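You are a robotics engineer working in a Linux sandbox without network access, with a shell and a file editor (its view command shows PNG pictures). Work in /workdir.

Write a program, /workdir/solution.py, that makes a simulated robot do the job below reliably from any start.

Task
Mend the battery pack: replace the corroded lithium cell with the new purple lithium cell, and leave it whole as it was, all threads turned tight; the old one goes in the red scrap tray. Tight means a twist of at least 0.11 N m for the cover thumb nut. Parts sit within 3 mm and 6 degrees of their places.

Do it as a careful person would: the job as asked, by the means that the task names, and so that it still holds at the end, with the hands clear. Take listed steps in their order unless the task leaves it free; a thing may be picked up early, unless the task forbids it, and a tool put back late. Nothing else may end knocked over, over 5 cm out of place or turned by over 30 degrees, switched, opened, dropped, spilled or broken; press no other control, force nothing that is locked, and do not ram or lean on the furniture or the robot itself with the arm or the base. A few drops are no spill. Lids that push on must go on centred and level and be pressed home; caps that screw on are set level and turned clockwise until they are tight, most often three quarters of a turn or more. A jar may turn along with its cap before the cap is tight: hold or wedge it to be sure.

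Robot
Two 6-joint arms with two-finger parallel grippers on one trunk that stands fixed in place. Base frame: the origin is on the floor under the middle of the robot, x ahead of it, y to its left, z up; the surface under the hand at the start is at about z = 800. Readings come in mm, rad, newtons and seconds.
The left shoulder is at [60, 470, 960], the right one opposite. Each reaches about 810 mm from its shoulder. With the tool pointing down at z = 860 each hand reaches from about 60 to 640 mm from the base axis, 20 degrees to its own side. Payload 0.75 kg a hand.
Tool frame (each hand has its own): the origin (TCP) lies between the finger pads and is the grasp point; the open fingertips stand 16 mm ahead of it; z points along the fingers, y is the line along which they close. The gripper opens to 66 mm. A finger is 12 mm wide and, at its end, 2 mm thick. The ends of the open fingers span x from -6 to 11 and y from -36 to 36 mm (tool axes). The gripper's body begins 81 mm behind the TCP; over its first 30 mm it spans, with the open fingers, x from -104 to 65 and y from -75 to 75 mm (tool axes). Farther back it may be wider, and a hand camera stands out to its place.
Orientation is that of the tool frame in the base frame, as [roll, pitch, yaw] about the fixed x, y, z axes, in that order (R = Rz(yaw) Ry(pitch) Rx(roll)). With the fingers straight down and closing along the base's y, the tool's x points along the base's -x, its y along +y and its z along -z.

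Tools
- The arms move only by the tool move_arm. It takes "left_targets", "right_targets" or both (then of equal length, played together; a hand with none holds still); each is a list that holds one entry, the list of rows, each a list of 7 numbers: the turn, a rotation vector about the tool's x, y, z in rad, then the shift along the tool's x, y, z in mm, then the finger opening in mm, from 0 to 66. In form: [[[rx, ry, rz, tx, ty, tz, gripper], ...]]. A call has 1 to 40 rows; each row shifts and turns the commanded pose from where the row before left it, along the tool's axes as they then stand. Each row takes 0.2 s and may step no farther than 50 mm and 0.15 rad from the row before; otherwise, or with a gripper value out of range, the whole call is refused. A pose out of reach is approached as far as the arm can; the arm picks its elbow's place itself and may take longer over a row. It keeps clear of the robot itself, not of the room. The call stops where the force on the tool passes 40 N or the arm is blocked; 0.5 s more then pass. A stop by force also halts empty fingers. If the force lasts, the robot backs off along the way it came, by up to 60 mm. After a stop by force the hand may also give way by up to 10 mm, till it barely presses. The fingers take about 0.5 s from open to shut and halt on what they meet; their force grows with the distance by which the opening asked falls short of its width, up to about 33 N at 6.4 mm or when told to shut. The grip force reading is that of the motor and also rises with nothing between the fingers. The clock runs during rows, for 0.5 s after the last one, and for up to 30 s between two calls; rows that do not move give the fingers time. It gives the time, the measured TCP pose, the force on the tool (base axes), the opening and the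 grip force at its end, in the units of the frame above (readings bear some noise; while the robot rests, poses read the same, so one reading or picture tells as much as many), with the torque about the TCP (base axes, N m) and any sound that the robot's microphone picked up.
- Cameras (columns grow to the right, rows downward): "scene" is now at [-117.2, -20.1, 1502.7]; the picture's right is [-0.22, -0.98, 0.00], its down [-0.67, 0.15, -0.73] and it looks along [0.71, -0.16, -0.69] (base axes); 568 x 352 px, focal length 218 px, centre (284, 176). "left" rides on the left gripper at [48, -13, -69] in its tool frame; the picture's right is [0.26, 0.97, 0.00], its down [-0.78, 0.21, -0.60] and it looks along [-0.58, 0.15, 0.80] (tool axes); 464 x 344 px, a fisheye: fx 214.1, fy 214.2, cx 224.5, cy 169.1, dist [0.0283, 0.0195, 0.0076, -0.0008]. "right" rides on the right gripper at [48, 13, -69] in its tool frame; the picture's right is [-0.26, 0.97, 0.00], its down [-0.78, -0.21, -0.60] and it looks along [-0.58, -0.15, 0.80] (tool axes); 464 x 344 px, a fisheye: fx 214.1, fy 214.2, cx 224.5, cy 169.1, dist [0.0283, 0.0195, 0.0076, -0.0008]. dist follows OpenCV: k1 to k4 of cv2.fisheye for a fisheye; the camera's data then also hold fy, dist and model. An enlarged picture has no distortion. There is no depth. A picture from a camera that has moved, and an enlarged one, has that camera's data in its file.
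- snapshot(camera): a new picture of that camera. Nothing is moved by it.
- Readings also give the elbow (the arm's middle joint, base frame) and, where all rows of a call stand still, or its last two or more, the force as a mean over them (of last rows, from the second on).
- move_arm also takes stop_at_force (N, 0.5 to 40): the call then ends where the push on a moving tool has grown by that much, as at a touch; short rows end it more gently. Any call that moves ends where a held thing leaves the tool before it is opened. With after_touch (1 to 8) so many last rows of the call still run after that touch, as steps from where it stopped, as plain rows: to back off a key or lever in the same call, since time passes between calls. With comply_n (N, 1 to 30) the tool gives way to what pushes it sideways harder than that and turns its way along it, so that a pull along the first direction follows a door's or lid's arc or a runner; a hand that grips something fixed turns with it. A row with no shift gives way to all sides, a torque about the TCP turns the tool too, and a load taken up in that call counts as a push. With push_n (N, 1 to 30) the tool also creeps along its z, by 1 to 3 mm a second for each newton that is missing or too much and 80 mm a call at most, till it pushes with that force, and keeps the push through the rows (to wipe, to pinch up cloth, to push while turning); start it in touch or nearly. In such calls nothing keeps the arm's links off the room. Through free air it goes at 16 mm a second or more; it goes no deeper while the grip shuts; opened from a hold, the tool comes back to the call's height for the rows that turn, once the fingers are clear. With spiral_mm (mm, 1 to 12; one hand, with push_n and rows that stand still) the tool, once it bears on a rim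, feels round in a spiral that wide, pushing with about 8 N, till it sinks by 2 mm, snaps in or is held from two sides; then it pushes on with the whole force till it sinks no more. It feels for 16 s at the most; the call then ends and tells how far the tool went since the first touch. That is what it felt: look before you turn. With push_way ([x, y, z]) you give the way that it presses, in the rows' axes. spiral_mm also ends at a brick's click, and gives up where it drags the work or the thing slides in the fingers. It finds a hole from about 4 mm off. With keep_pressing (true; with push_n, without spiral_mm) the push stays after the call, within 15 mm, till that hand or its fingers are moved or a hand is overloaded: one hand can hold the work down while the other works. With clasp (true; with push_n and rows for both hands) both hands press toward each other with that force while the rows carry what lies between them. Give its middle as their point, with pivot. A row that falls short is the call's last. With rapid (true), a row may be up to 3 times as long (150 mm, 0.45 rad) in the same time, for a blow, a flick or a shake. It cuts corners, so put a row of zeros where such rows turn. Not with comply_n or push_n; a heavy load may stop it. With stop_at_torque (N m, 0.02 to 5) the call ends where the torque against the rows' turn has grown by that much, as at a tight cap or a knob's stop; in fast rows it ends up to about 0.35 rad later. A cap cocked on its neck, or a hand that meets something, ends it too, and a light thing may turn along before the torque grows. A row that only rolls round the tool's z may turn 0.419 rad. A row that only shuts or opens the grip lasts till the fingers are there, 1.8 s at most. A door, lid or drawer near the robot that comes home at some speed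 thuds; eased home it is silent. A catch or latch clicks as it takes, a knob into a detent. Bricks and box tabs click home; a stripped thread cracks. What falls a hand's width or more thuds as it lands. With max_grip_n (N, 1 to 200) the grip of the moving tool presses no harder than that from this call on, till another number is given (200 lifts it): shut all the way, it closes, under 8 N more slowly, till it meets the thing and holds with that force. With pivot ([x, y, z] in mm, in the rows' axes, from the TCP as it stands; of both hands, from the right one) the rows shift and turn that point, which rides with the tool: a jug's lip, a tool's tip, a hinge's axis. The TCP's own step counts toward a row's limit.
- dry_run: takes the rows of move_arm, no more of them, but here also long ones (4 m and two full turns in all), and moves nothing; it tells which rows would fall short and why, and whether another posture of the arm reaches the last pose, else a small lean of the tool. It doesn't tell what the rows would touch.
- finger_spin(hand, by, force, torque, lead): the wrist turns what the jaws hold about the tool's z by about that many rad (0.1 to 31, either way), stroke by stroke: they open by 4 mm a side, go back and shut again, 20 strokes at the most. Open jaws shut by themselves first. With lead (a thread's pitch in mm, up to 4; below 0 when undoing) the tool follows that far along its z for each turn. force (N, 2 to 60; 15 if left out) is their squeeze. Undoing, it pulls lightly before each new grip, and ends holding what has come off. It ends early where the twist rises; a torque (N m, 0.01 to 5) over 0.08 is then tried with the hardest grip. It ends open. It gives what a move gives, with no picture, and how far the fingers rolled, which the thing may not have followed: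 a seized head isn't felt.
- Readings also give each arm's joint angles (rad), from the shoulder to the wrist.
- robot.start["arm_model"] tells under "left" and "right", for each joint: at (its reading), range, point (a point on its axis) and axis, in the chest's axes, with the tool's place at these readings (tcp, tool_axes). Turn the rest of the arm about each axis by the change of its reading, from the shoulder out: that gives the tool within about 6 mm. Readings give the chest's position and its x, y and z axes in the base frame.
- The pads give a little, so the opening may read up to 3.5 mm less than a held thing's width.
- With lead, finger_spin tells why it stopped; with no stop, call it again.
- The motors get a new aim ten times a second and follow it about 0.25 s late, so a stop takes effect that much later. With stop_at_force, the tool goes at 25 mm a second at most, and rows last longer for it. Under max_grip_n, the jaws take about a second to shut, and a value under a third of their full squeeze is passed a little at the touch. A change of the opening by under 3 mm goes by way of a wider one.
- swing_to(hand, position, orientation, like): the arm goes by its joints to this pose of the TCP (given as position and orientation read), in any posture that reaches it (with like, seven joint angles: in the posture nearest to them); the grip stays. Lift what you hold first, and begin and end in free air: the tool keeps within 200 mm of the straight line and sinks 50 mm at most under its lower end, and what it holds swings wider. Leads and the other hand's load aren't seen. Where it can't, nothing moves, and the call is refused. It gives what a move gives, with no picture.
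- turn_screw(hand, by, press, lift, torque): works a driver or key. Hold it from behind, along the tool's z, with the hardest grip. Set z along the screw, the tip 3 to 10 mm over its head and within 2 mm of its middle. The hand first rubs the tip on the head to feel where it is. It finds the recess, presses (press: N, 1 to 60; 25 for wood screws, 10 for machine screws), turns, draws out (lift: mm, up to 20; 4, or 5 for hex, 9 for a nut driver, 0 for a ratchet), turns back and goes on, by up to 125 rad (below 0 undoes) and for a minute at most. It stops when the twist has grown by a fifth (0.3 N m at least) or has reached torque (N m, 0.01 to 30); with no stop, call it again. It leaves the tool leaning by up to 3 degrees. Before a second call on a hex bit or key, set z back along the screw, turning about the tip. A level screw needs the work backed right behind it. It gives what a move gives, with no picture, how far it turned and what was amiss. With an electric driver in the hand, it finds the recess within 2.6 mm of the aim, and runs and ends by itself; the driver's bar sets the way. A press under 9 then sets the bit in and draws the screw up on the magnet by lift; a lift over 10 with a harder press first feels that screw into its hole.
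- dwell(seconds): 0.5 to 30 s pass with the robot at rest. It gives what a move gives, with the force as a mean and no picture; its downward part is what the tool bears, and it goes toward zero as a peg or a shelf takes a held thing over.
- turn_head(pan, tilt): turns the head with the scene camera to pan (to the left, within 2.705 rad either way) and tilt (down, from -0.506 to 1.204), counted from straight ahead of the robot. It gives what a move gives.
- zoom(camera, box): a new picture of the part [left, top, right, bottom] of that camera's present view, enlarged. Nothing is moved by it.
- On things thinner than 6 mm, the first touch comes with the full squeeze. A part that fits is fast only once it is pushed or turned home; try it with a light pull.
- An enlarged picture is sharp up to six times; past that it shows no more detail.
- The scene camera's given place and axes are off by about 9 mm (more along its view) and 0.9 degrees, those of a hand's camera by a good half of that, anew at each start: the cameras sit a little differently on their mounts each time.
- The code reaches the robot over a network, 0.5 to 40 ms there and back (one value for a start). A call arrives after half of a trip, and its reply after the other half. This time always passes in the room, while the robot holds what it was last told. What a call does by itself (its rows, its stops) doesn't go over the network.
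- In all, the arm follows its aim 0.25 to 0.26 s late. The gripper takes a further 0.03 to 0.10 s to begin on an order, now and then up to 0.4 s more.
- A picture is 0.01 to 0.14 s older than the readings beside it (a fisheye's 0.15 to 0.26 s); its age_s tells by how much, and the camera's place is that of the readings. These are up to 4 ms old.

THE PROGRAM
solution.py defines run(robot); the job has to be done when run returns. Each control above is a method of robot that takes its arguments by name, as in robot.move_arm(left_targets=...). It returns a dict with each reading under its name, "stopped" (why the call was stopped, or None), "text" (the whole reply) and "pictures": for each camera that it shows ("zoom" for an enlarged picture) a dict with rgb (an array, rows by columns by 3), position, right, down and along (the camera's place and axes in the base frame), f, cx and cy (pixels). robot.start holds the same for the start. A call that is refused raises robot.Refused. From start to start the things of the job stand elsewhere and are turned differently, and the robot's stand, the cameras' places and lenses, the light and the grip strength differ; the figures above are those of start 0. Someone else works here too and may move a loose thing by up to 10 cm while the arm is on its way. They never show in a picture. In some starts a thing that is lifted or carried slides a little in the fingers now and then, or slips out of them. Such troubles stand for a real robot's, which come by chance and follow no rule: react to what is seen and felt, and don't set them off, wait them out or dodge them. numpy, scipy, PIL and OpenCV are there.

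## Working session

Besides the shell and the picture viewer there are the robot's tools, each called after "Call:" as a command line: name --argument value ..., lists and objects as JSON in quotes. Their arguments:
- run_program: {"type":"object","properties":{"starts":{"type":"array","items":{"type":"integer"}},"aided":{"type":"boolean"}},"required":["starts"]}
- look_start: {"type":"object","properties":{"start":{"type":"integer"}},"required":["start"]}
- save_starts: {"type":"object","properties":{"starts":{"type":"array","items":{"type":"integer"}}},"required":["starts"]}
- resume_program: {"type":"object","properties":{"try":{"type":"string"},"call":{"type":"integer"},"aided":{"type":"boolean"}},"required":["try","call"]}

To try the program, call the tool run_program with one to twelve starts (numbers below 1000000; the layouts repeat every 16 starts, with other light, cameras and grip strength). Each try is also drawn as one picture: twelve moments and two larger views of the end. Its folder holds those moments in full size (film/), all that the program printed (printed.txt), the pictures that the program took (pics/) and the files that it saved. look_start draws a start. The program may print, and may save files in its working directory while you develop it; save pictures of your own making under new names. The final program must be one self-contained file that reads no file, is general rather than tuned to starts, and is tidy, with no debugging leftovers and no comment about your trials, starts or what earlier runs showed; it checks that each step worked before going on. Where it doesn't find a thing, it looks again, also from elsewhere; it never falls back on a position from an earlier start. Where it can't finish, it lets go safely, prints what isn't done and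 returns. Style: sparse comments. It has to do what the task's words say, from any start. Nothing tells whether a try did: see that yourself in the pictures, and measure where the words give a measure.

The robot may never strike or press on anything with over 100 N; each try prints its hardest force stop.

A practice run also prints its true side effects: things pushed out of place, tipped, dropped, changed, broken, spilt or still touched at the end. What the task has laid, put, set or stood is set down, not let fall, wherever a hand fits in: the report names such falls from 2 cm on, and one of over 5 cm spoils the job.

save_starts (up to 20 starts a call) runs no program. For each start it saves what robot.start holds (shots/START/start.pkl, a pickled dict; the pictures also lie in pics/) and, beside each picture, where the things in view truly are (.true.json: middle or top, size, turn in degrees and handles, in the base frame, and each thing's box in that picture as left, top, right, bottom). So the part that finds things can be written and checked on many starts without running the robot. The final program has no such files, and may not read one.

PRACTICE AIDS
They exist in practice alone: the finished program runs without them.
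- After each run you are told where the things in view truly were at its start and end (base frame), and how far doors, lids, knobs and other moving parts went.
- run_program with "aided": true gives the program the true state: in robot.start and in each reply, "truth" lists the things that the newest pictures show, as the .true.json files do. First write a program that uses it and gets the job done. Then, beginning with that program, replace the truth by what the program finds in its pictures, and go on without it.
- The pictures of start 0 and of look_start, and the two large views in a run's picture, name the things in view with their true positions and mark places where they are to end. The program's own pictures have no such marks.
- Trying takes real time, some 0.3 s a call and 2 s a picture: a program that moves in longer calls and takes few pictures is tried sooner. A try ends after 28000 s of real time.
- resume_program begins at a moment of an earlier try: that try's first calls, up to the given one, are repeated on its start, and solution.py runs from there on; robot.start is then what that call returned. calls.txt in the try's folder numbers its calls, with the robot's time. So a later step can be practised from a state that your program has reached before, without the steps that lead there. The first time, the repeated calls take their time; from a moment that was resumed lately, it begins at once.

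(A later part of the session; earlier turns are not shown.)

```bash
cd /workdir && cat src/e_*.py src/f_*.py
```

```text
# ---------------------------------------------------------------- the bench

class Bench:
    """Where the bench is clear, from a picture of the scene camera."""

    STEP = 4.0
    CORNER = np.array([140.0, -480.0])
    GRID = CORNER + STEP * np.moveaxis(np.mgrid[:150, :260], 0, -1)
    CLUTTER = 45.0

    def __init__(self, view, things):
        pixels = view.pixels(np.dstack([self.GRID, np.full(self.GRID.shape[:2], BENCH)]))
        grey = cv2.GaussianBlur(view.rgb.min(2), (0, 0), 1.2)
        slope = np.hypot(*np.gradient(grey)) / (grey + 20)
        plain = (slope < 0.022) & (view.hsv[1] < 0.2) & (grey > 70)
        labels = cv2.connectedComponents(plain.astype(np.uint8), connectivity=4)[1]
        bench = labels == 1 + np.bincount(labels[plain], grey[plain] ** 2)[1:].argmax()
        bench = cv2.dilate(bench.astype(np.uint8), np.ones((3, 3)))
        self.clear = (sample(bench, pixels, 0) > 0) & view.inside(pixels)
        self.behind = {t: sample(view.shadow([t.pose(t.kind.body)], 9), pixels, 0) > 0 for t in things}
        self.unseen = np.any([np.zeros_like(self.clear), *self.behind.values()], axis=0)

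    def read(self, grid, points):
        return map_coordinates(grid, np.moveaxis((points[..., :2] - self.CORNER) / self.STEP, -1, 0),
                               order=0, mode='nearest')

    def footprint(self, thing):
        corners = (thing.pose(thing.kind.body)[:, 1::-1] - self.CORNER[::-1]) / self.STEP
        hull = cv2.convexHull(np.round(corners).astype(np.int32))
        return cv2.fillConvexPoly(np.zeros(self.clear.shape, np.uint8), hull, 1) > 0

    def heights(self, things, margin):
        """How high things stand at each place, or within 'margin' of it."""
        grid = np.where(self.clear | self.unseen, 0, self.CLUTTER).astype(np.float32)
        grid = cv2.morphologyEx(grid, cv2.MORPH_OPEN, np.ones((3, 3)))
        for thing in things:
            grid = np.maximum(grid, self.footprint(thing) * np.float32(thing.top - BENCH))
        size = 2 * int(margin / self.STEP) + 1
        return cv2.dilate(grid, cv2.getStructuringElement(cv2.MORPH_ELLIPSE, (size, size))) + BENCH

    def room(self, things, leaving):
        """The distance from each place to the nearest thing or edge, once 'leaving' has left."""
        free = self.clear
        if leaving in self.behind:
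            free = free | self.behind[leaving] & (cv2.dilate(self.footprint(leaving) * np.uint8(1), np.ones((9, 9))) > 0)
        for thing in things:
            free = free & ~self.footprint(thing)
        return cv2.distanceTransform(free.astype(np.uint8), cv2.DIST_L2, 5) * self.STEP


# ---------------------------------------------------------------- finding and moving things

def level(pose):
    """The pose of a thing that has been stood on the bench."""
    return Pose(at(pose.p, BENCH), yawed(pose.yaw))


def spins(pose, count=16):
    return [pose * Pose(R=yawed(2 * np.pi * k / count)) for k in range(count)]


class Workshop:
    """Both arms, the loose things and the means to find and move these."""

    def __init__(self, robot, things):
        self.robot, self.things = robot, things
        self.arms = [Arm(robot, 'left'), Arm(robot, 'right')]
        self.pack = things[0]
        self.bench = self.frame = None

    def loose(self, *but):
        return [t for t in self.things if t.pose and not (t.fitted or t.grip or t in but)]

    def place_of(self, thing):
        return self.pack.pose * thing.seat if thing.fitted else thing.pose

    # finding

    def park(self, arm):
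        rest = Pose([240, arm.side * 400, 1050], fingers_down(0))
        if np.linalg.norm(arm.pose.p - rest.p) < 50:
            return
        if self.bench:
            self.travel(arm, arm.joints(rest), keep_height=True)
        else:
            arm.lift(max(1.0, 1000 - arm.pose.p[2]))
            arm.glide(rest, 40)

    def overview(self):
        if self.frame is None:
            self.robot.turn_head(pan=0.0, tilt=0.9)
            wide = View(self.robot.snapshot(camera='scene')['pictures']['scene'])
            self.frame = wide.box(block(440, 800, BENCH, BENCH + 100) + [420, 30, 0]).tolist()
        return View(self.robot.zoom(camera='scene', box=self.frame)['pictures']['zoom'])

    def survey(self):
        """Looks over the bench with the scene camera, for things that have moved and for clear places."""
        for arm in self.arms:
            self.park(arm)
        view = self.overview()
        bench = Bench(view, [])
        for thing in self.things:
            if thing.fitted or thing.fallen or thing.pose and self.shows(view, thing, 14):
                continue
            if thing.pose is None or bench.clear[bench.footprint(thing)].mean() > 0.5:
                for pose in self.seek([view], thing, thing.pose, 0.4)[:1]:
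                    self.relocate(thing, pose)
        self.bench = Bench(view, self.loose())
        log('survey', *['%s %s' % (t.name, P(t.pose)) for t in self.loose()])  #dev
        sketch(view, 'survey', [t.pose(t.kind.hull) for t in self.loose()])  #dev
        return view

    def shows(self, view, thing, radius):
        """Where the view shows the thing near its known place, or None."""
        kind = thing.kind
        swing = 0.0 if kind.round and not thing.pose.lying else 0.25
        pose, score = search(view, kind.colour(view), kind.hull, thing.pose, radius, swing, 3.0)
        log('   shows', thing.name, round(score, 2), pose.p - thing.pose.p)  #dev
        return pose if score > 0.3 else None

    def perched(self, thing, pose):
        """Whether a part at this pose rests on the pack."""
        if not thing.seat:
            return False
        x, y, z = self.pack.pose.inv()(pose(UP * thing.kind.size[2] / 2))
        return abs(x) < 70 and abs(y) < 32 and z > 30

    def outlines(self, thing, pose):
        return thing.kind.lying if pose.lying else thing.kind.perched if self.perched(thing, pose) else thing.kind.parts

    def match_up(self, views, thing, pose):
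        """The best fit of a thing's outlines near this pose, and the share of them that match."""
        kind, parts = thing.kind, self.outlines(thing, pose)
        rise, tilt = (6, 0.003 if kind.round else 0.1) if self.perched(thing, pose) else (2, 0.003)
        spread = np.array([[5, 5, rise], [tilt, tilt, 0.1]]) @ pose.R ** 2
        return fit(views, parts, pose, spread.ravel(), about=UP * kind.size[2] / 2 * pose.lying)

    def seek(self, views, thing, last, least, anyhow=False):
        """Where the views may show a thing, the likeliest first; 'anyhow' includes lying and on the pack."""
        kind, found = thing.kind, []
        start, radius = (level(last), 240) if last else (Pose([400, 0, BENCH]), 340)
        others = [t.pose(t.kind.body) for t in self.loose(thing) if t is not self.pack and t.kind is not TRAY]
        pack = [self.pack.pose(self.pack.kind.body)] if self.pack in self.loose(thing) else []
        starts = [(start, radius, others + pack)]
        if anyhow and thing.seat:
            alike = [self.place_of(t)(kind.body) for t in self.things if t.kind is kind and t.fitted]
            alike += [self.pack.pose(cell) for cell in CELLS if kind is CELL and gap(cell.mean(0), thing.seat.p) > 9]
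            top = COVER_FOOT if kind.size[2] > 60 else thing.seat.p[2] + 10 * (kind is not NUT)
            starts.append((Pose(self.pack.pose(UP * top), start.R), 72, others + alike))
        if anyhow and kind.round:
            starts += [(pose * kind.toppled, radius, hidden) for pose, radius, hidden in starts]
        for view in map(copy.copy, views):
            fingers = view.hidden
            for pose, radius, hidden in starts:
                view.hidden = fingers | view.shadow(hidden)
                swing = 0.0 if kind.round and not pose.lying else np.pi / 2
                pose, score = search(view, kind.colour(view) & (view.hidden == 0), kind.hull, pose, radius, swing)
                if score > least and self.perched(thing, pose) == (pose.p[2] > BENCH + 30):
                    pose, share = self.match_up([view], thing, pose)
                    found.append((score + share / 2, pose))
                    log('   seek', thing.name, '%.2f %.2f' % (score, share), P(pose))  #dev
        return [pose for _, pose in sorted(found, key=lambda f: -f[0])]

    def relocate(self, thing, pose):
        thing.pose = pose

    def calibrate(self, arm, thing):
        kind, views = thing.kind, []
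        middle = thing.middle
        out = arm.outward(middle)
        aside = np.cross(UP, out)
        arm.asked = 45.0
        for shift, distance, rolls in ((-15 * out, 125, (2.4, 0.8, -0.8, -2.4)), (-60 * out, 105, (-1.0, 1.0)),
                                       (55 * aside - 25 * out, 110, (0.0,)), (-55 * aside - 25 * out, 110, (0.0,))):
            height = max(0.0, BENCH + 50 - middle[2])
            self.travel(arm, arm.joints(arm.facing(middle + shift + UP * height, distance), arm.read[5]), True)
            for roll in rolls:
                arm.roll_to(roll)
                tips = [arm.pose(finger(side, arm.opening, 20)) for side in (1, -1)]
                views.append(arm.look(np.vstack([thing.pose(kind.body * [1.15, 1.4, 1]), *tips])))
        thing.pose = arm.calibrate(views, kind, thing.pose)
        log('calibrated', arm.hand, P(thing.pose), np.degrees(arm.offsets), arm.last_fit[0][6:9], arm.chain.shoulder, 'share %.2f' % ((abs(arm.last_fit[1]) < 1).sum() / sum(t.expected for t in arm.last_fit[2] + arm.last_fit[3])))  #dev

    def make_way(self, arm):
        for other in self.arms:
            if other is not arm:
                self.park(other)

    def nearest(self, place):
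        return min(self.arms, key=lambda arm: max(0.0, arm.stretch(place)) + 40 * (not arm.calibrated))

    def prepare(self, arm):
        """Clears the way for an arm and calibrates it if that is still to do."""
        self.make_way(arm)
        if not arm.calibrated:
            arm.swing(arm.order(arm.q))
            marks = [t for t in self.loose() if t.kind in (PACK, COVERED, TRAY, COVER) and not t.fallen]
            self.calibrate(arm, min(marks, key=lambda t: max(0.0, arm.stretch(t.pose.p)) + 30 * (t.kind is TRAY)))

    def both_sides(self, arm, middle, yaw=None, points=None):
        """Two views of a place with the hand's camera, from opposite sides and across 'yaw'."""
        self.make_way(arm)
        stance = arm.facing(middle, max(100.0, BENCH + 140 - middle[2]))
        across = 0.0 if yaw is None else wrap(stance.yaw - yaw, np.pi) * arm.side
        rolls = np.clip(wrap(np.array([1, -1]) * np.pi / 2 - across), -2.8, 2.8)
        arm.asked = 66.0
        self.travel(arm, arm.joints(stance, arm.read[5]), True)
        views = []
        for roll in sorted(rolls, key=lambda roll: abs(roll - arm.read[5])):
            arm.roll_to(roll)
            views.append(arm.look(points, 20))
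        return views

    def scout(self, thing, last):
        """Looks for a thing from one place after another, and yields where it may be."""
        places = [np.array([400, y, BENCH]) for y in (50, -150, 250, 430)]
        if last:
            places = [at(last.p, BENCH), None] + sorted(places, key=lambda place: gap(place, last.p))[:2]
        for place in places:
            if place is None:
                views = [self.survey()]
            elif min(arm.stretch(place) for arm in self.arms) < 60:
                views = self.both_sides(self.nearest(place), place + UP * 100)
            else:
                continue
            tried = []
            for pose in self.seek(views, thing, last, 0.25, bool(last)):
                if len(tried) < 3 and all(gap(pose.p, p.p) > 8 or pose.lying != p.lying for p in tried):
                    tried.append(pose)
                    yield pose

    def sight(self, arm, thing):
        """Measures a thing's pose with the hand's camera, looking for it if need be; gives the views."""
        kind, last = thing.kind, thing.pose
        seat = [self.pack.pose * thing.seat] if thing.fallen and thing.seat else []
        for guess in chain([pose for pose in seat if gap(pose.p, last.p) < 30], [last], self.scout(thing, last)):
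            self.relocate(thing, guess)
            views = self.both_sides(arm, thing.middle, None if kind.round else guess.yaw, guess(kind.body))
            poses = [guess] + [self.shows(view, thing, 24) for view in views]
            fits = [self.match_up(views, thing, pose) for pose in poses if pose]
            pose, share = max(fits, key=lambda f: f[1])
            if share < 0.8 and not kind.round:
                fits += [self.match_up(views, thing, pose * Pose([x, 0, 0])) for x in (-24, -12, 12, 24)]
                pose, share = max(fits, key=lambda f: f[1])
            log('sight', arm.hand, thing.name, P(pose), 'share', np.array([f[1] for f in fits]), 'moved', pose.p - thing.pose.p)  #dev
            for v in views: sketch(v, 'sight', [pose(p.corners) for p in kind.parts])  #dev
            self.relocate(thing, pose if share > 0.62 else last)
            if share > 0.62:
                return views
        raise Failed(f'{thing.name} was not found')

    def regard(self, arm, spread=(3, 1, 3, 0.02, 0.1, 0.02)):
        """Measures how the held thing sits in the fingers."""
        thing = arm.load
        view = arm.look((arm.pose * thing.grip)(thing.kind.body), 22)
        if thing.kind.round:
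            view.hidden[:] = 0
        fits, held = [], view.tool * thing.grip
        for slid in (0, 0.12, 0.24):
            for way in (-UP, view.tool.R[:, 2]):
                if not fits or slid and max(share for _, share in fits) < 0.85:
                    fits.append(fit([view], thing.kind.held, held.moved(way * slid * thing.kind.size[2]), spread,
                                    (9, 5, 2.5, 1.2) if slid else (4, 2.5, 1.5, 1.2)))
        pose, share = max(fits, key=lambda f: f[1])
        grip = view.tool.inv() * pose  #dev
        log('regard', thing.name, 'share %.2f' % share, (thing.grip.inv() * grip).p, np.degrees(rotvec((thing.grip.inv() * grip).R)), 'grip', grip.p)  #dev
        sketch(view, 'regard', [pose(p.corners) for p in thing.kind.held])  #dev
        if share > 0.5:
            thing.grip = view.tool.inv() * pose

    # planning

    def spots(self, thing, arms, near):
        """Clear places for a thing, with their costs. It is within the upright reach of the first arm there."""
        bench, kind = self.bench, thing.kind
        room = bench.room(self.loose(thing), thing)
        if thing is not self.pack:
            room = np.minimum(room, cv2.distanceTransform(~bench.footprint(self.pack) * np.uint8(1),
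                                                          cv2.DIST_L2, 5) * bench.STEP - 30)
        yaws = [0.0] if kind.round else np.arange(6) * np.pi / 6
        goals = []
        for yaw in [thing.pose.yaw] if thing is self.pack else yaws:
            along = [bench.GRID + heading(yaw)[:2] * (kind.size[0] - kind.size[1]) * k for k in (-0.6, 0, 0.6)]
            space = np.min([bench.read(room, points) for points in along], axis=0) - kind.size[1] / 2
            stretch = np.max([arms[0].stretch(points) for points in along], axis=0) + 45 * (thing is self.pack)
            cost = (np.maximum(55 - space, 0) ** 2 / 20 + np.linalg.norm(bench.GRID - near[:2], axis=-1) / 10
                    + np.maximum(arms[-1].stretch(bench.GRID), 0) / 4)
            cost[(space < 14) | (stretch > 0) | (arms[0].stretch(bench.GRID) < -300)] = np.inf
            for _ in range(3 if kind.round or thing is self.pack else 1):
                best = np.unravel_index(cost.argmin(), cost.shape)
                if cost[best] < np.inf:
                    place = Pose(at(bench.GRID[best], BENCH), yawed(yaw))
                    turns = 16 if kind.round else 1 if thing is self.pack else 2
                    goals += [(pose, cost[best]) for pose in spins(place, turns)]
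                    cost[np.linalg.norm(bench.GRID - bench.GRID[best], axis=-1) < 45] = np.inf
        if thing.pose and thing.pose.lying and not thing.fitted:
            rocked = [Pose(UP * 5, rot([0, angle, 0])) for angle in (0.6, -0.6)] if kind is NUT else [Pose()]
            return ([(pose * way, cost) for pose, cost in goals for way in rocked]
                    + [(pose * kind.toppled, cost + 150) for pose, cost in goals])
        return goals

    def grip(self, kind, lean, flip):
        """The hand's pose in the frame of the thing that it holds."""
        pad = np.array([0.0 if kind is NUT else 2.5, 0, TIP - 6])
        return Pose(UP * (kind.tips + 6), fingers_down(flip) @ rot([0, lean, 0])) * Pose(-pad)

    def plan(self, arm, thing, goals, lean=True):
        """The cheapest way for this arm to take a thing to one of the goals: cost, its pose, the grip, the goal."""
        kind, place = thing.kind, self.place_of(thing)
        perched = not thing.fitted and self.perched(thing, place)
        ignored = [thing] + [self.pack] * (perched or not lean)
        maps = [(self.bench.heights(self.loose(*ignored), margin), self.bench.heights(self.loose(), margin), weight)
                for margin, weight in ((4, 10.0), (16, 1.0), (28, 0.2))]
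        fingers, body = hand_points(kind.width + 20)

        def effort(tool, source):
            q = arm.reach(tool)
            if q is None or arm.reach(Pose(at(tool.p, max(tool.p[2] + 30, BENCH + 125)), tool.R)) is None:
                return np.inf
            cost = 2 * abs(q[5]) + 20 * max(0.0, abs(q[5]) - 2.5) + 10 * abs(q[3]) + 20 * (np.pi - tool.tilt)
            for others, everything, weight in maps:
                for points, grid in ((tool(fingers), others), (tool(body), everything if source else others)):
                    cost += weight * max(0.0, (self.bench.read(grid, points) - points[:, 2]).max())
            return cost

        if not kind.round:
            sources = [place]
        elif perched and not place.lying:
            stud = min(self.pack.pose([[STUD, 0, 0], [-STUD, 0, 0]]), key=lambda p: gap(p, place.p)) - place.p
            sources = spins(Pose(place.p, yawed(np.arctan2(stud[1], stud[0]))), 2)
        else:
            sources = spins(place, 2 if place.lying or thing.fitted and kind is not NUT else 16)
        leans = [1.57, 1.3, 1.05, 0.85] if place.lying else [0, 0.3, 0.55, 0.8, 1.05] if lean and not perched else [0]
        best = np.inf, None, None, None
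        for angle in sorted({sign * angle for angle in leans for sign in (-1, 1)}, key=abs):
            for flip in [0] if kind.round else [0, np.pi]:
                grip = self.grip(kind, angle, flip)
                taking, source = min(((effort(pose * grip, True), pose) for pose in sources), key=lambda e: e[0])
                if taking + 20 * abs(angle) * (not place.lying) >= best[0]:
                    continue
                giving, goal = min(((effort(pose * grip, False) + cost, pose) for pose, cost in goals),
                                   key=lambda e: e[0], default=(np.inf, None))
                if taking + giving < best[0]:
                    best = taking + giving, source, grip, goal
        return best

    # moving

    def travel(self, arm, q, keep_height=False):
        """Goes over all that is in the way to above the pose of these joint angles, with a load as low as may be."""
        points = np.vstack(hand_points(max(arm.opening, arm.asked)))
        if arm.load:
            points = np.vstack([points, arm.load.grip(arm.load.kind.points)])
        grid = self.bench.heights(self.loose(), 14)
        grid = grid + (grid > BENCH) * arm.load.kind.size[2] / 12 if arm.load else np.maximum(grid, BENCH + 90)
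        line = arm.line(q, 16 if arm.load else 30)
        needed = [pose.p[2] + (self.bench.read(grid, pose(points)) - pose(points)[:, 2]).max() + 14 for pose, _ in line]
        if keep_height:
            needed = np.maximum(needed, [pose.p[2] for pose, _ in line])
        heights = maximum_filter1d(needed, 3)
        for k in range(1, len(line)):
            heights[k] = max(heights[k], heights[k - 1] - 20)
        for k in range(len(line) - 1, 0, -1):
            heights[k - 1] = max(heights[k - 1], heights[k] - 20)
        if heights[0] > arm.pose.p[2] + 2:
            arm.lift(heights[0] - arm.pose.p[2], 16)
        arm.go([(Pose(at(pose.p, z), pose.R), roll) for (pose, roll), z in zip(line[1:], heights[1:])])
        if arm.stopped:
            raise Failed('the arm met something on its way')

    def confirm(self, arm, thing):
        """A last look from close by at a thing that has been measured."""
        view = arm.look(thing.pose(thing.kind.body), 20)
        pose, share = refit(view, self.outlines(thing, thing.pose), thing.pose, [3, 3, 1, 0.003, 0.003, 0.03])
        log('confirm', thing.name, '%.2f' % share, pose.p - thing.pose.p)  #dev
        sketch(view, 'confirm', [pose(p.corners) for p in thing.kind.parts])  #dev
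        measured_twice = thing.doubted and gap(thing.doubted.p, thing.pose.p) < 3
        if (share < 0.5 or gap(pose.p, thing.pose.p) > 4) and not measured_twice:
            thing.doubted = thing.pose
            raise Failed(f'{thing.name} is not where it was')

    def grasp(self, arm, thing, source, grip):
        tool, whole = source * grip, self.pack if thing.fitted else thing
        lowest = tool(hand_points(0)[0])[:, 2].min()
        tool = tool.moved(UP * max(0.0, BENCH + 1.5 - lowest))
        q = arm.joints(tool)
        arm.asked = min(66.0, thing.kind.width + 20)
        self.travel(arm, q)
        arm.glide(tool.moved(UP * max(10.0, whole.top + 8 - lowest)), 16)
        self.confirm(arm, whole)
        arm.glide(tool.moved(UP * 10), 8)
        blocked = arm.pose.p[2] > tool.p[2] + 17
        miss = tool.p - arm.pose.p if blocked else arm.settle(q, 0.5 if thing.kind is NUT else 0.8, 4)
        log('grasp', thing.name, 'miss', miss, 'q', q, 'lean %.2f' % (np.pi - tool.tilt))  #dev
        if np.linalg.norm(miss) > 3.5:
            arm.lift(10)
            raise Failed(f'the fingers did not get round {thing.name}')
        self.hold(arm, thing, source)

    def hold(self, arm, thing, pose):
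        arm.press(0)
        if abs(arm.jaws(0) - thing.kind.width) > 3.5:
            raise Failed(f'the fingers did not close on {thing.name}')
        grip = arm.pose.inv() * pose
        squared = Pose(R=rot(np.cross(grip.R[:, 1], [0, np.sign(grip.R[1, 1]), 0])))
        thing.grip = Pose(grip.p * [1, 0, 1], squared.R @ grip.R)
        arm.load = thing

    def release(self, arm):
        thing = arm.load
        thing.pose = arm.pose * thing.grip
        arm.load = thing.grip = None
        arm.press(0)
        arm.jaws(min(66.0, thing.kind.width + 18))

    def put(self, arm, goal):
        """Stands the held thing at the goal."""
        thing = arm.load
        self.travel(arm, arm.joints(goal * thing.grip.inv()))
        self.regard(arm)
        tool = goal * thing.grip.inv()
        arm.glide(tool.moved(UP * 8), 10)
        arm.glide(tool.moved(-UP * 6), 3)
        height = (arm.pose * thing.grip).p[2] - goal.p[2]
        log('put', thing.name, P(goal), 'height %.1f' % height)  #dev
        if height > 6:
            raise Failed(f'{thing.name} met something where it was to stand')
        self.release(arm)
        thing.pose = Pose(at(thing.pose.p, goal.p[2]), goal.R if goal.lying else yawed(thing.pose.yaw))
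        self.withdraw(arm, thing.top)

    def withdraw(self, arm, top):
        """Lifts the open fingers clear of what reaches up to this height."""
        arm.lift(max(20.0, top + TIP + 12 - arm.pose.p[2]), 10)

    def move(self, thing, goals):
        """Takes a loose thing to one of the places that goals(arm) gives, with the arm that does it best."""
        costs = [self.plan(arm, thing, goals(arm))[0] + 15 * (not arm.calibrated) for arm in self.arms]
        log('move', thing.name, np.array(costs))  #dev
        if min(costs) > 400:
            raise Failed(f'neither hand can move {thing.name}')
        arm = self.arms[int(np.argmin(costs))]
        self.prepare(arm)
        self.sight(arm, thing)
        cost, source, grip, goal = self.plan(arm, thing, goals(arm))
        if cost > 400:
            raise Failed(f'{thing.name} is not where the hand can take it')
        self.grasp(arm, thing, source, grip)
        arm.lift(12, 4)
        self.put(arm, goal)
        return arm
```

```bash
cd /workdir && cat src/g_*.py
```

```text
# ---------------------------------------------------------------- the job

NUDGES = [np.zeros(3)] * 2 + [heading(a) for a in np.array([0, 3, 1, 4, 2, 5]) * np.pi / 3]
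THREAD = 5.0
LEAD = 0.75 / (2 * np.pi)
TIGHT = 0.14


class Job(Workshop):
    def __init__(self, robot):
        self.tray, self.new = Thing('the scrap tray', TRAY), Thing('the new cell', CELL)
        self.old = Thing('the corroded cell', OLD_CELL, Pose(UP * CELL_FOOT))
        self.cover = Thing('the cover', COVER, Pose(UP * COVER_FOOT))
        self.board = Thing('the contact board', BOARD, Pose(UP * BOARD_FOOT))
        self.nuts = [Thing(f'thumb nut {k + 1}', NUT, Pose([x, 0, COVER_TOP])) for k, x in enumerate((STUD, -STUD))]
        super().__init__(robot, [Thing('the pack', PACK), self.tray, self.new, self.cover, self.board, self.old,
                                 *self.nuts])
        self.arm = self.home = None
        self.undone = {nut: 0.0 for nut in self.nuts}
        self.running = []

    def steps(self):
        return [('finding the things', self.set_up),
                *[(f'taking off {nut.name}', partial(self.unscrew, nut)) for nut in self.nuts],
                ('taking off the cover', partial(self.take_off, self.cover)),
                ('taking off the contact board', partial(self.take_off, self.board)),
                ('putting the corroded cell in the scrap tray', self.scrap),
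                ('putting in the new cell', partial(self.put_on, self.new, COVER_FOOT - CELL_FOOT)),
                ('putting back the contact board', partial(self.put_on, self.board, STUD_TOP - BOARD_FOOT)),
                ('putting back the cover', partial(self.put_on, self.cover, STUD_TOP + 3 - COVER_TOP)),
                *[(f'tightening {nut.name}', partial(self.screw, nut)) for nut in self.nuts],
                ('trying thumb nut 1 again', partial(self.screw, self.nuts[0])),
                ('putting the pack back in its place', self.tidy)]

    def relocate(self, thing, pose):
        if thing is self.pack and self.home:
            studs = [[STUD, 0, 0], [-STUD, 0, 0]]
            if np.linalg.norm(pose(studs) - thing.pose(studs), axis=1).min() > 25:
                turn = UP * wrap(pose.yaw - thing.pose.yaw)
                self.home = self.home.moved(at(pose.p - thing.pose.p, 0), turn)
                log('PACK MOVED BY SOMEONE')  #dev
        thing.pose = pose

    def mark(self, thing, fitted):
        thing.fitted = fitted
        closed = PACK if any(nut.fitted and self.undone[nut] < 8 for nut in self.nuts) else COVERED
        self.pack.kind = closed if self.cover.fitted else BOARDED if self.board.fitted else BARE

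    def set_up(self):
        self.survey()
        for thing in (self.pack, self.tray, self.new):
            thing.pose = thing.pose or next(self.scout(thing, None), None)
            if thing.pose is None:
                raise Failed(f'{thing.name} was not found')
        self.home = self.home or self.pack.pose
        room = self.bench.room(self.loose(), None)
        self.arm = max(self.arms, key=lambda arm: ((room > 40) & (arm.stretch(self.bench.GRID) < 0)).sum())
        if self.bring_near(-15):
            self.arm.calibrated = False
        self.prepare(self.arm)

    def bring_near(self, limit):
        """Carries the pack into the reach of the working arm; tells whether that was needed."""
        far = self.arm.stretch(self.pack.pose([nut.seat.p for nut in self.nuts])).max() > limit
        if far:
            self.move(self.pack, lambda arm: self.spots(self.pack, [self.arm, arm], self.pack.pose.p))
        return far

    def find_pack(self):
        """Looks over the bench and measures the pack, which has to be within reach; gives the views of it."""
        self.survey()
        if self.bring_near(10):
            self.survey()
        views = self.sight(self.arm, self.pack)
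        return self.find_pack() if self.bring_near(10) else views

    def aside(self, thing):
        """Where a part that comes off the pack is to wait."""
        cost, source, grip, goal = self.plan(self.arm, thing, self.spots(thing, [self.arm], self.pack.pose.p), False)
        if goal is None:
            raise Failed(f'there is no room for {thing.name}')
        return source, grip, goal

    # the nuts

    def close_view(self, nut):
        view = self.arm.look(self.pack.pose(drum(nut.seat.p[0], 30, COVER_TOP, 100)))
        if self.arm.load:
            view.hidden |= view.shadow([view.tool(self.arm.load.grip(NUT.body * [1.3, 1.3, 1]))], 3)
        return view

    def watch_pack(self, nut):
        """Measures the pack again from close over a nut; gives the view."""
        pack, view = self.pack, self.close_view(nut)
        pose, share = refit(view, PACK.held, pack.pose, [2, 2, 0.05, 5e-4, 5e-4, 0.15], nut.seat.p)
        log('   watch share %.2f' % share, pose.p - pack.pose.p, '%.1f' % np.degrees(pose.yaw - pack.pose.yaw))  #dev
        sketch(view, 'watch', [pose(SHELL)])  #dev
        if share < 0.72:
            raise Failed('the pack is not where it was')
        pack.pose = pose
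        return view

    def round_nut(self, nut, height, roll):
        """Brings the open fingers round a nut that stands this high on its stud, and closes them."""
        arm = self.arm

        def goal():
            return arm.joints(arm.upright(self.place_of(nut)(UP * (max(height + NUT.tips, 6.0) + TIP))), roll)

        arm.asked = 28.0
        if gap(arm.pose.p, self.place_of(nut).p) > 6 or arm.pose.p[2] > BENCH + 125:
            self.travel(arm, np.r_[goal()[:5], arm.q[5]])
        else:
            arm.jaws(28)
        arm.roll_to(roll)
        self.watch_pack(nut)
        miss = arm.chain.forward(goal())[0].p - arm.pose.p
        if np.hypot(*miss[:2]) > 0.8 or not -1.3 < miss[2] < 0.7:
            miss = arm.settle(goal())
            log('   centre', miss)  #dev
        arm.press(0)
        if abs(arm.jaws(0) - NUT.width) > 3 or abs(miss[2]) > 3.5:
            raise Failed(f'the fingers did not close on {nut.name}')

    def unscrew(self, nut):
        arm = self.arm
        if not nut.fitted:
            return
        self.find_pack()
        goal = self.aside(nut)[2]
        for _ in range(12):
            self.round_nut(nut, min(THREAD, self.undone[nut] * LEAD), -arm.ROLL * arm.side)
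            arm.press(9)
            arm.roll_to(arm.ROLL * arm.side)
            log('   undo', arm.pose.p, arm.opening, arm.torque[2], arm.force)  #dev
            arm.press(0)
            self.undone[nut] += 2 * arm.ROLL
            if self.undone[nut] * LEAD > THREAD + 0.4 and self.lift_nut(nut):
                return self.put(arm, goal)
        raise Failed(f'{nut.name} does not come off')

    def lift_nut(self, nut):
        """Lifts the nut, and tells whether it came away from the pack."""
        arm = self.arm
        nut.grip, arm.load = Pose(UP * (TIP + NUT.tips), fingers_down(0)), nut
        self.mark(nut, False)
        arm.lift(14, 3)
        view, before = self.close_view(nut), self.pack.pose
        fits = [fit([view], PACK.held, before.moved(UP * z), [3, 3, 5, 0.03, 0.1, 0.03]) for z in (0, 10)]
        risen = max(fits, key=lambda f: f[1])[0](nut.seat.p)[2] - before(nut.seat.p)[2]
        log('lift nut: pack risen %.1f' % risen, np.array([f[1] for f in fits]))  #dev
        if risen < 6:
            return True
        arm.lift(-14, 3)
        nut.grip = arm.load = None
        self.mark(nut, True)
        return False

    def screw(self, nut):
        arm = self.arm
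        if not nut.fitted:
            self.fetch(nut)
            self.sleeve(nut)
        else:
            self.find_pack()
        press = 11
        for _ in range(16):
            if arm.opening > NUT.width + 3:
                self.round_nut(nut, np.clip(self.undone[nut] * LEAD, 0, THREAD), arm.ROLL * arm.side)
            tight = self.run_down(nut) if self.undone[nut] > 14 else self.turn_home(nut, press)
            if arm.pose.p[2] < self.lowest_grip(nut):
                press = max(press - 1.5, 8)
            arm.press(0)
            arm.jaws(28)
            if tight:
                self.undone[nut] = 0.0
                self.mark(nut, True)
                self.watch_pack(nut)
                return self.withdraw(arm, self.pack.top)
        raise Failed(f'{nut.name} does not turn tight')

    def lowest_grip(self, nut):
        """Below this height of the hand, its fingertips would rub on the cover."""
        return self.place_of(nut).p[2] + TIP + 1.2

    def turn_nut(self, nut, by):
        """Turns the nut clockwise, as far as the wrist allows; tells whether it could."""
        arm, before = self.arm, self.arm.read[5]
        left = before * arm.side + arm.ROLL
        if left > 0.1:
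            arm.roll(min(left, by))
            self.undone[nut] -= abs(arm.read[5] - before)
        return left > 0.1

    def run_down(self, nut):
        """One stroke on the free thread, whose torque is noted."""
        self.arm.press(7)
        for _ in range(2):
            if self.turn_nut(nut, self.arm.ROLL):
                self.running.append(self.arm.twist())
        log('   run z %.1f op %.1f undone %.1f' % (self.arm.pose.p[2] - self.place_of(nut).p[2] - TIP, self.arm.opening, self.undone[nut]), np.array(self.running[-2:]))  #dev

    def turn_home(self, nut, press):
        """One stroke in short steps; tells whether the nut is tight.

        The hand bears down on the nut, and harder if the torque stalls, so that the pack does not turn along."""
        arm, twists = self.arm, [0.0]
        free = max(0.03, np.median(self.running or [0.06]))
        wary = 6 if self.undone[nut] == 0 else 0
        out = []  #dev
        arm.press(press)
        while press < 24 and self.turn_nut(nut, 0.1 if wary > 0 else 0.35 if self.undone[nut] < 8 else 1.2):
            twist = arm.torque[2] - free
            twists.append(arm.twist() - free if wary > 0 or twist > 0.06 else twist)
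            wary = 2 if twists[-1] > 0.06 else wary - 1
            out.append('%.1f:%.2f' % (self.undone[nut], twists[-1]))  #dev
            if arm.pose.p[2] < self.lowest_grip(nut):
                log('   do z %.1f op %.1f F %.0f free %.3f' % (arm.pose.p[2] - self.lowest_grip(nut) + 1.2, arm.opening, arm.force[2], free), 'slid p%d' % press, *out[-12:])  #dev
                break
            if np.mean(twists[-2:]) > TIGHT or twists[-1] > TIGHT + 0.05:
                log('   do z %.1f op %.1f F %.0f free %.3f' % (arm.pose.p[2] - self.lowest_grip(nut) + 1.2, arm.opening, arm.force[2], free), 'tight p%d' % press, *out[-12:])  #dev
                return True
            if min(twists[-3:]) > 0.06:
                press += 2
                arm.press(press)
        else: log('   do z %.1f op %.1f F %.0f free %.3f' % (arm.pose.p[2] - self.lowest_grip(nut) + 1.2, arm.opening, arm.force[2], free), 'None p%d' % press, *out[-12:])  #dev
        return False

    def sleeve(self, nut):
        """Sets the held nut over the tip of its stud."""
        arm, outward = self.arm, np.sign(nut.seat.p[0])
        facing = Pose(R=yawed(np.pi * (outward > 0)))
        tip = at(nut.seat.p, STUD_TOP)
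        pose = self.pack.pose * Pose(tip) * facing * nut.grip.inv()
        needed = wrap(pose.yaw - arm.chain.forward(arm.joints(pose, 0.0))[0].yaw) * arm.side
        facing = self.pack.pose.R @ facing.R @ yawed((np.clip(needed, -2.7, 2.7) - needed) * arm.side)

        def tool(point):
            return Pose(point, facing) * nut.grip.inv()

        self.travel(arm, arm.joints(tool(self.pack.pose(tip - [16 * outward, 0, 0]))))
        for nudge in NUDGES + NUDGES[2:]:
            arm.settle(tool(self.pack.pose(tip + [-16 * outward, 0, 3])), 2.0, 2)
            view = self.watch_pack(nut)
            view.hidden[:] = 0
            held, share = fit([view], NUT.held, view.tool * nut.grip, [0.3, 0.5, 3, 0.003, 0.003, 0.003], (5, 2, 1))
            log('in hand %.2f' % share, (view.tool.inv() * held).p, nut.grip.p)  #dev
            if share > 0.5:
                nut.grip = view.tool.inv() * held
            expected = self.pack.pose * Pose(tip)
            stud, share = fit([view], [STUD_PART], expected, [1, 1, 0.1, 1e-4, 1e-4, 1e-4], (2, 1.2, 0.8))
            log('stud %.2f' % share, (expected.inv() * stud).p, 'nudge', nudge, view.tool.R.T @ nudge)  #dev
            sketch(view, 'sleeve', [held(p.corners) for p in NUT.held] + [stud(STUD_PART.corners)])  #dev
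            if self.peck(tool((stud if share > 0.4 else expected).p + nudge), 0.3, 8):
                nut.grip = arm.load = None
                self.undone[nut] = THREAD / LEAD
                return self.mark(nut, True)
        raise Failed(f'{nut.name} does not go on its stud')

    # cover, board and cells

    def peck(self, entry, tolerance, stroke):
        """Lowers the load from just above the pose where it has to enter; tells whether it went in."""
        arm = self.arm
        above = entry.moved(UP * 2)
        miss = arm.settle(above, tolerance, 5)
        if miss[2] > -2:
            arm.sink(arm.joints(entry.moved(-UP * stroke)))
        depth = entry.p[2] - arm.pose.p[2]
        log('   peck miss', miss, 'depth %.1f' % depth, 'drift', (arm.pose.p - entry.p)[:2])  #dev
        if depth < 3.5:
            arm.swing(arm.order(arm.joints(entry.moved(UP * 8))))
        return depth >= 3.5

    def lift_out(self, thing, source, grip):
        arm = self.arm
        self.grasp(arm, thing, source, grip)
        self.mark(thing, False)
        clear = COVER_FOOT if thing is self.old else STUD_TOP
        arm.lift(clear + 8 - thing.seat.p[2], 5)

    def take_off(self, thing):
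        if thing.fitted:
            self.find_pack()
            source, grip, goal = self.aside(thing)
            self.lift_out(thing, source, grip)
            self.put(self.arm, goal)

    def find_corroded(self, views):
        """The place in the pack of the one cell whose top is not purple."""
        shares = []
        for x in (PITCH, 0.0, -PITCH):
            ring = self.pack.pose(drum(x, 7.2, CELL_FOOT + 64))
            seen = [(sample(purple(v), v.pixels(ring), 0), sample(v.hidden, v.pixels(ring), 0) == 0) for v in views]
            shares.append((sum((a & b).sum() for a, b in seen) / max(1, sum(b.sum() for _, b in seen)), x))
        log('purple', shares)  #dev
        (least, x), (second, _), _ = sorted(shares)
        if least > 0.35 or second < 0.5:
            raise Failed('the corroded cell cannot be told from the others')
        return Pose([x, 0, CELL_FOOT])

    def tray_places(self, arm=None):
        floor = spins(Pose(at(self.tray.pose.p, BENCH + 4)))
        if self.place_of(self.old).lying:
            floor = [pose * OLD_CELL.toppled for pose in spins(Pose(floor[0].p, self.tray.pose.R), 2)]
        return [(pose, 0.0) for pose in floor]

    def scrapped(self):
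        old = self.old
        return not old.fitted and (np.abs(self.tray.pose.inv()(old.middle)) < [42, 35, 45]).all()

    def scrap(self):
        old = self.old
        if old.fitted:
            old.seat = self.new.seat = self.find_corroded(self.find_pack())
            cost, source, grip, goal = self.plan(self.arm, old, self.tray_places(), False)
            if cost > 100:
                nearest = min(self.arms, key=lambda arm: arm.stretch(self.tray.pose.p))
                spots = self.spots(old, [self.arm, nearest], self.tray.pose.p)
                cost, source, grip, goal = self.plan(self.arm, old, spots, False)
            if goal is None:
                raise Failed(f'there is no room for {old.name}')
            self.lift_out(old, source, grip)
            self.put(self.arm, goal)
        self.survey()
        arm = self.nearest(self.tray.pose.p) if self.scrapped() else self.move(old, self.tray_places)
        self.prepare(arm)
        self.sight(arm, self.tray)
        self.sight(arm, old)
        if not self.scrapped():
            raise Failed(f'{old.name} is not in the tray')

    def fetch(self, thing):
        """Takes a part from the bench into the working hand, having measured the pack."""
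        arm = self.arm
        if arm.stretch(thing.pose.p) > 0:
            self.survey()
            self.move(thing, lambda carrier: self.spots(thing, [arm, carrier], thing.pose.p))
        self.find_pack()
        self.sight(arm, thing)
        if not self.stands(thing):
            thing.fallen = True
            raise Failed(f'{thing.name} has fallen over')
        seats = spins(self.pack.pose * thing.seat, 16 if thing.kind is NUT else 2 if thing.kind.round else 1)
        cost, source, grip, goal = self.plan(arm, thing, [(seat, 0.0) for seat in seats], False)
        if cost > 200:
            self.move(thing, lambda carrier: self.spots(thing, [arm, carrier], thing.pose.p))
            raise Failed(f'{thing.name} was not where the hand could take it')
        self.grasp(arm, thing, source, grip)
        if thing.kind is NUT:
            self.regard(arm, [2, 0.7, 0.1, 0.003, 0.003, 0.003])
        arm.lift(12, 4)
        return self.pack.pose.inv() * goal

    def check_pack(self):
        """Measures the pack again from beside it, past the load."""
        arm, pack = self.arm, self.pack
        view = arm.look(pack.pose(pack.kind.body), 25)
        view.hidden |= view.shadow([view.tool(arm.load.grip(arm.load.kind.body))], 3)
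        pose, share = refit(view, pack.kind.parts, pack.pose, [3, 3, 0.05, 5e-4, 5e-4, 0.05])
        log('check pack %.2f' % share, pose.p - pack.pose.p, '%.1f' % np.degrees(pose.yaw - pack.pose.yaw))  #dev
        sketch(view, 'check', [pose(p.corners) for p in pack.kind.parts])  #dev
        if share < 0.55:
            raise Failed('the pack is not where it was')
        pack.pose = pose

    def put_on(self, thing, travel):
        """Fits a part that has to be lined up this far above its seat."""
        arm, pack = self.arm, self.pack
        if thing.fitted:
            return
        seat = self.fetch(thing)

        def tool(shift):
            return pack.pose * seat.moved(shift) * thing.grip.inv()

        aside = (seat * thing.grip.inv()).R[:, 1] * arm.side * (thing.kind.size[1] + 18)
        for nudge in NUDGES:
            high = aside + UP * (STUD_TOP + 14 - seat.p[2])
            self.travel(arm, arm.joints(tool(high if arm.reach(tool(high)) is not None else high - 2 * aside)), True)
            self.regard(arm)
            self.check_pack()
            self.travel(arm, arm.joints(tool([0, 0, 0])))
            arm.glide(tool(UP * (travel + 10)), 5)
            if self.peck(tool(nudge * 1.3 + UP * travel), 0.4, 7):
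                break
        else:
            raise Failed(f'{thing.name} does not go into its place')
        sunk = (arm.pose * thing.grip).p[2] - (pack.pose * seat).p[2]
        arm.lift(-sunk - 9, 3)
        proud = (arm.pose * thing.grip).p[2] - (pack.pose * seat).p[2]
        log('seated', thing.name, 'proud %.1f' % proud)  #dev
        if proud > 3:
            raise Failed(f'{thing.name} does not go home')
        self.release(arm)
        self.mark(thing, True)
        self.withdraw(arm, BENCH + STUD_TOP)

    def tidy(self):
        self.survey()
        if not self.scrapped():
            self.scrap()
        arm = self.nearest(self.pack.pose.p)
        self.prepare(arm)
        self.sight(arm, self.pack)
        if gap(self.pack.pose.p, self.home.p) > 25 or abs(wrap(self.pack.pose.yaw - self.home.yaw)) > 0.3:
            self.sight(self.move(self.pack, lambda arm: [(level(self.home), 0.0)]), self.pack)
            if gap(self.pack.pose.p, self.home.p) > 35:
                raise Failed('the pack is not back in its place')
        self.survey()

    # trouble

    def stands(self, thing):
        return not (thing.pose.lying or self.perched(thing, thing.pose))

    def pick_up(self, thing):
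        """Finds a thing that has fallen and, unless it has come to rest where it belongs, stands it on the bench."""
        self.survey()
        arm = self.nearest(thing.pose.p)
        self.prepare(arm)
        if thing.seat and gap(thing.pose.p, self.pack.pose.p) < 80:
            self.sight(arm, thing)
            pose = self.pack.pose.inv() * thing.pose
            log('recover', thing.name, 'in pack', P(pose))  #dev
            if gap(pose.p, thing.seat.p) < 3.5 and pose.p[2] - thing.seat.p[2] < (10 if thing.kind is NUT else 3.5):
                self.mark(thing, True)
        else:
            self.sight(arm, thing)
        for _ in range(3):
            if thing.fitted or self.stands(thing) or thing is self.old and (self.scrapped() or not self.perched(thing, thing.pose)):
                thing.fallen = False
                return
            self.sight(self.move(thing, lambda carrier: self.spots(thing, [self.arm, carrier], thing.pose.p)), thing)
        raise Failed(f'{thing.name} could not be stood up')

    def let_go(self):
        """Stands down what a hand still holds, and lifts the hands clear."""
        for arm in self.arms:
            thing = arm.load
            if thing and arm.opening > thing.kind.width - 5:
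                held = arm.pose * thing.grip
                goals = self.spots(thing, [arm], held.p) or [(level(thing.pose or held), 0.0)]
                self.put(arm, min(goals, key=lambda g: g[1] + 10 * np.linalg.norm(rotvec(g[0].R @ held.R.T)))[0])
            elif thing:
                thing.pose, thing.fallen = level(arm.pose * thing.grip), True
                arm.load = thing.grip = None
            if arm.pose.p[2] < BENCH + 130:
                arm.press(0)
                arm.jaws(min(66.0, max(arm.opening + 12, 30.0)))
                arm.lift(BENCH + 130 - arm.pose.p[2], 10)

    def attempt(self, name, action):
        """Runs an action; tells whether it worked."""
        try:
            action()
        except (Failed, self.robot.Refused) as trouble:
            print(f'{name}: {trouble}')
            log('TROUBLE', name, trouble)  #dev
            return False
        return True

    def recover(self):
        self.let_go()
        for thing in self.things:
            if thing.fallen:
                self.pick_up(thing)

    def do(self, first=0):
        steps = self.steps()
        for k, (name, action) in list(enumerate(steps))[first:]:
            checkpoint(self, k)  #dev
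            log('==', name)  #dev
            if not any((not tries or self.attempt(name, self.recover)) and self.attempt(name, action)
                       for tries in range(6)):
                if any(self.attempt('letting go', self.let_go) for _ in range(3)):
                    self.attempt('parking', self.survey)
                print('not done:', ', '.join(name for name, _ in steps[k:]))
                return
        print('done')


def run(robot):
    Job(robot).do()
```

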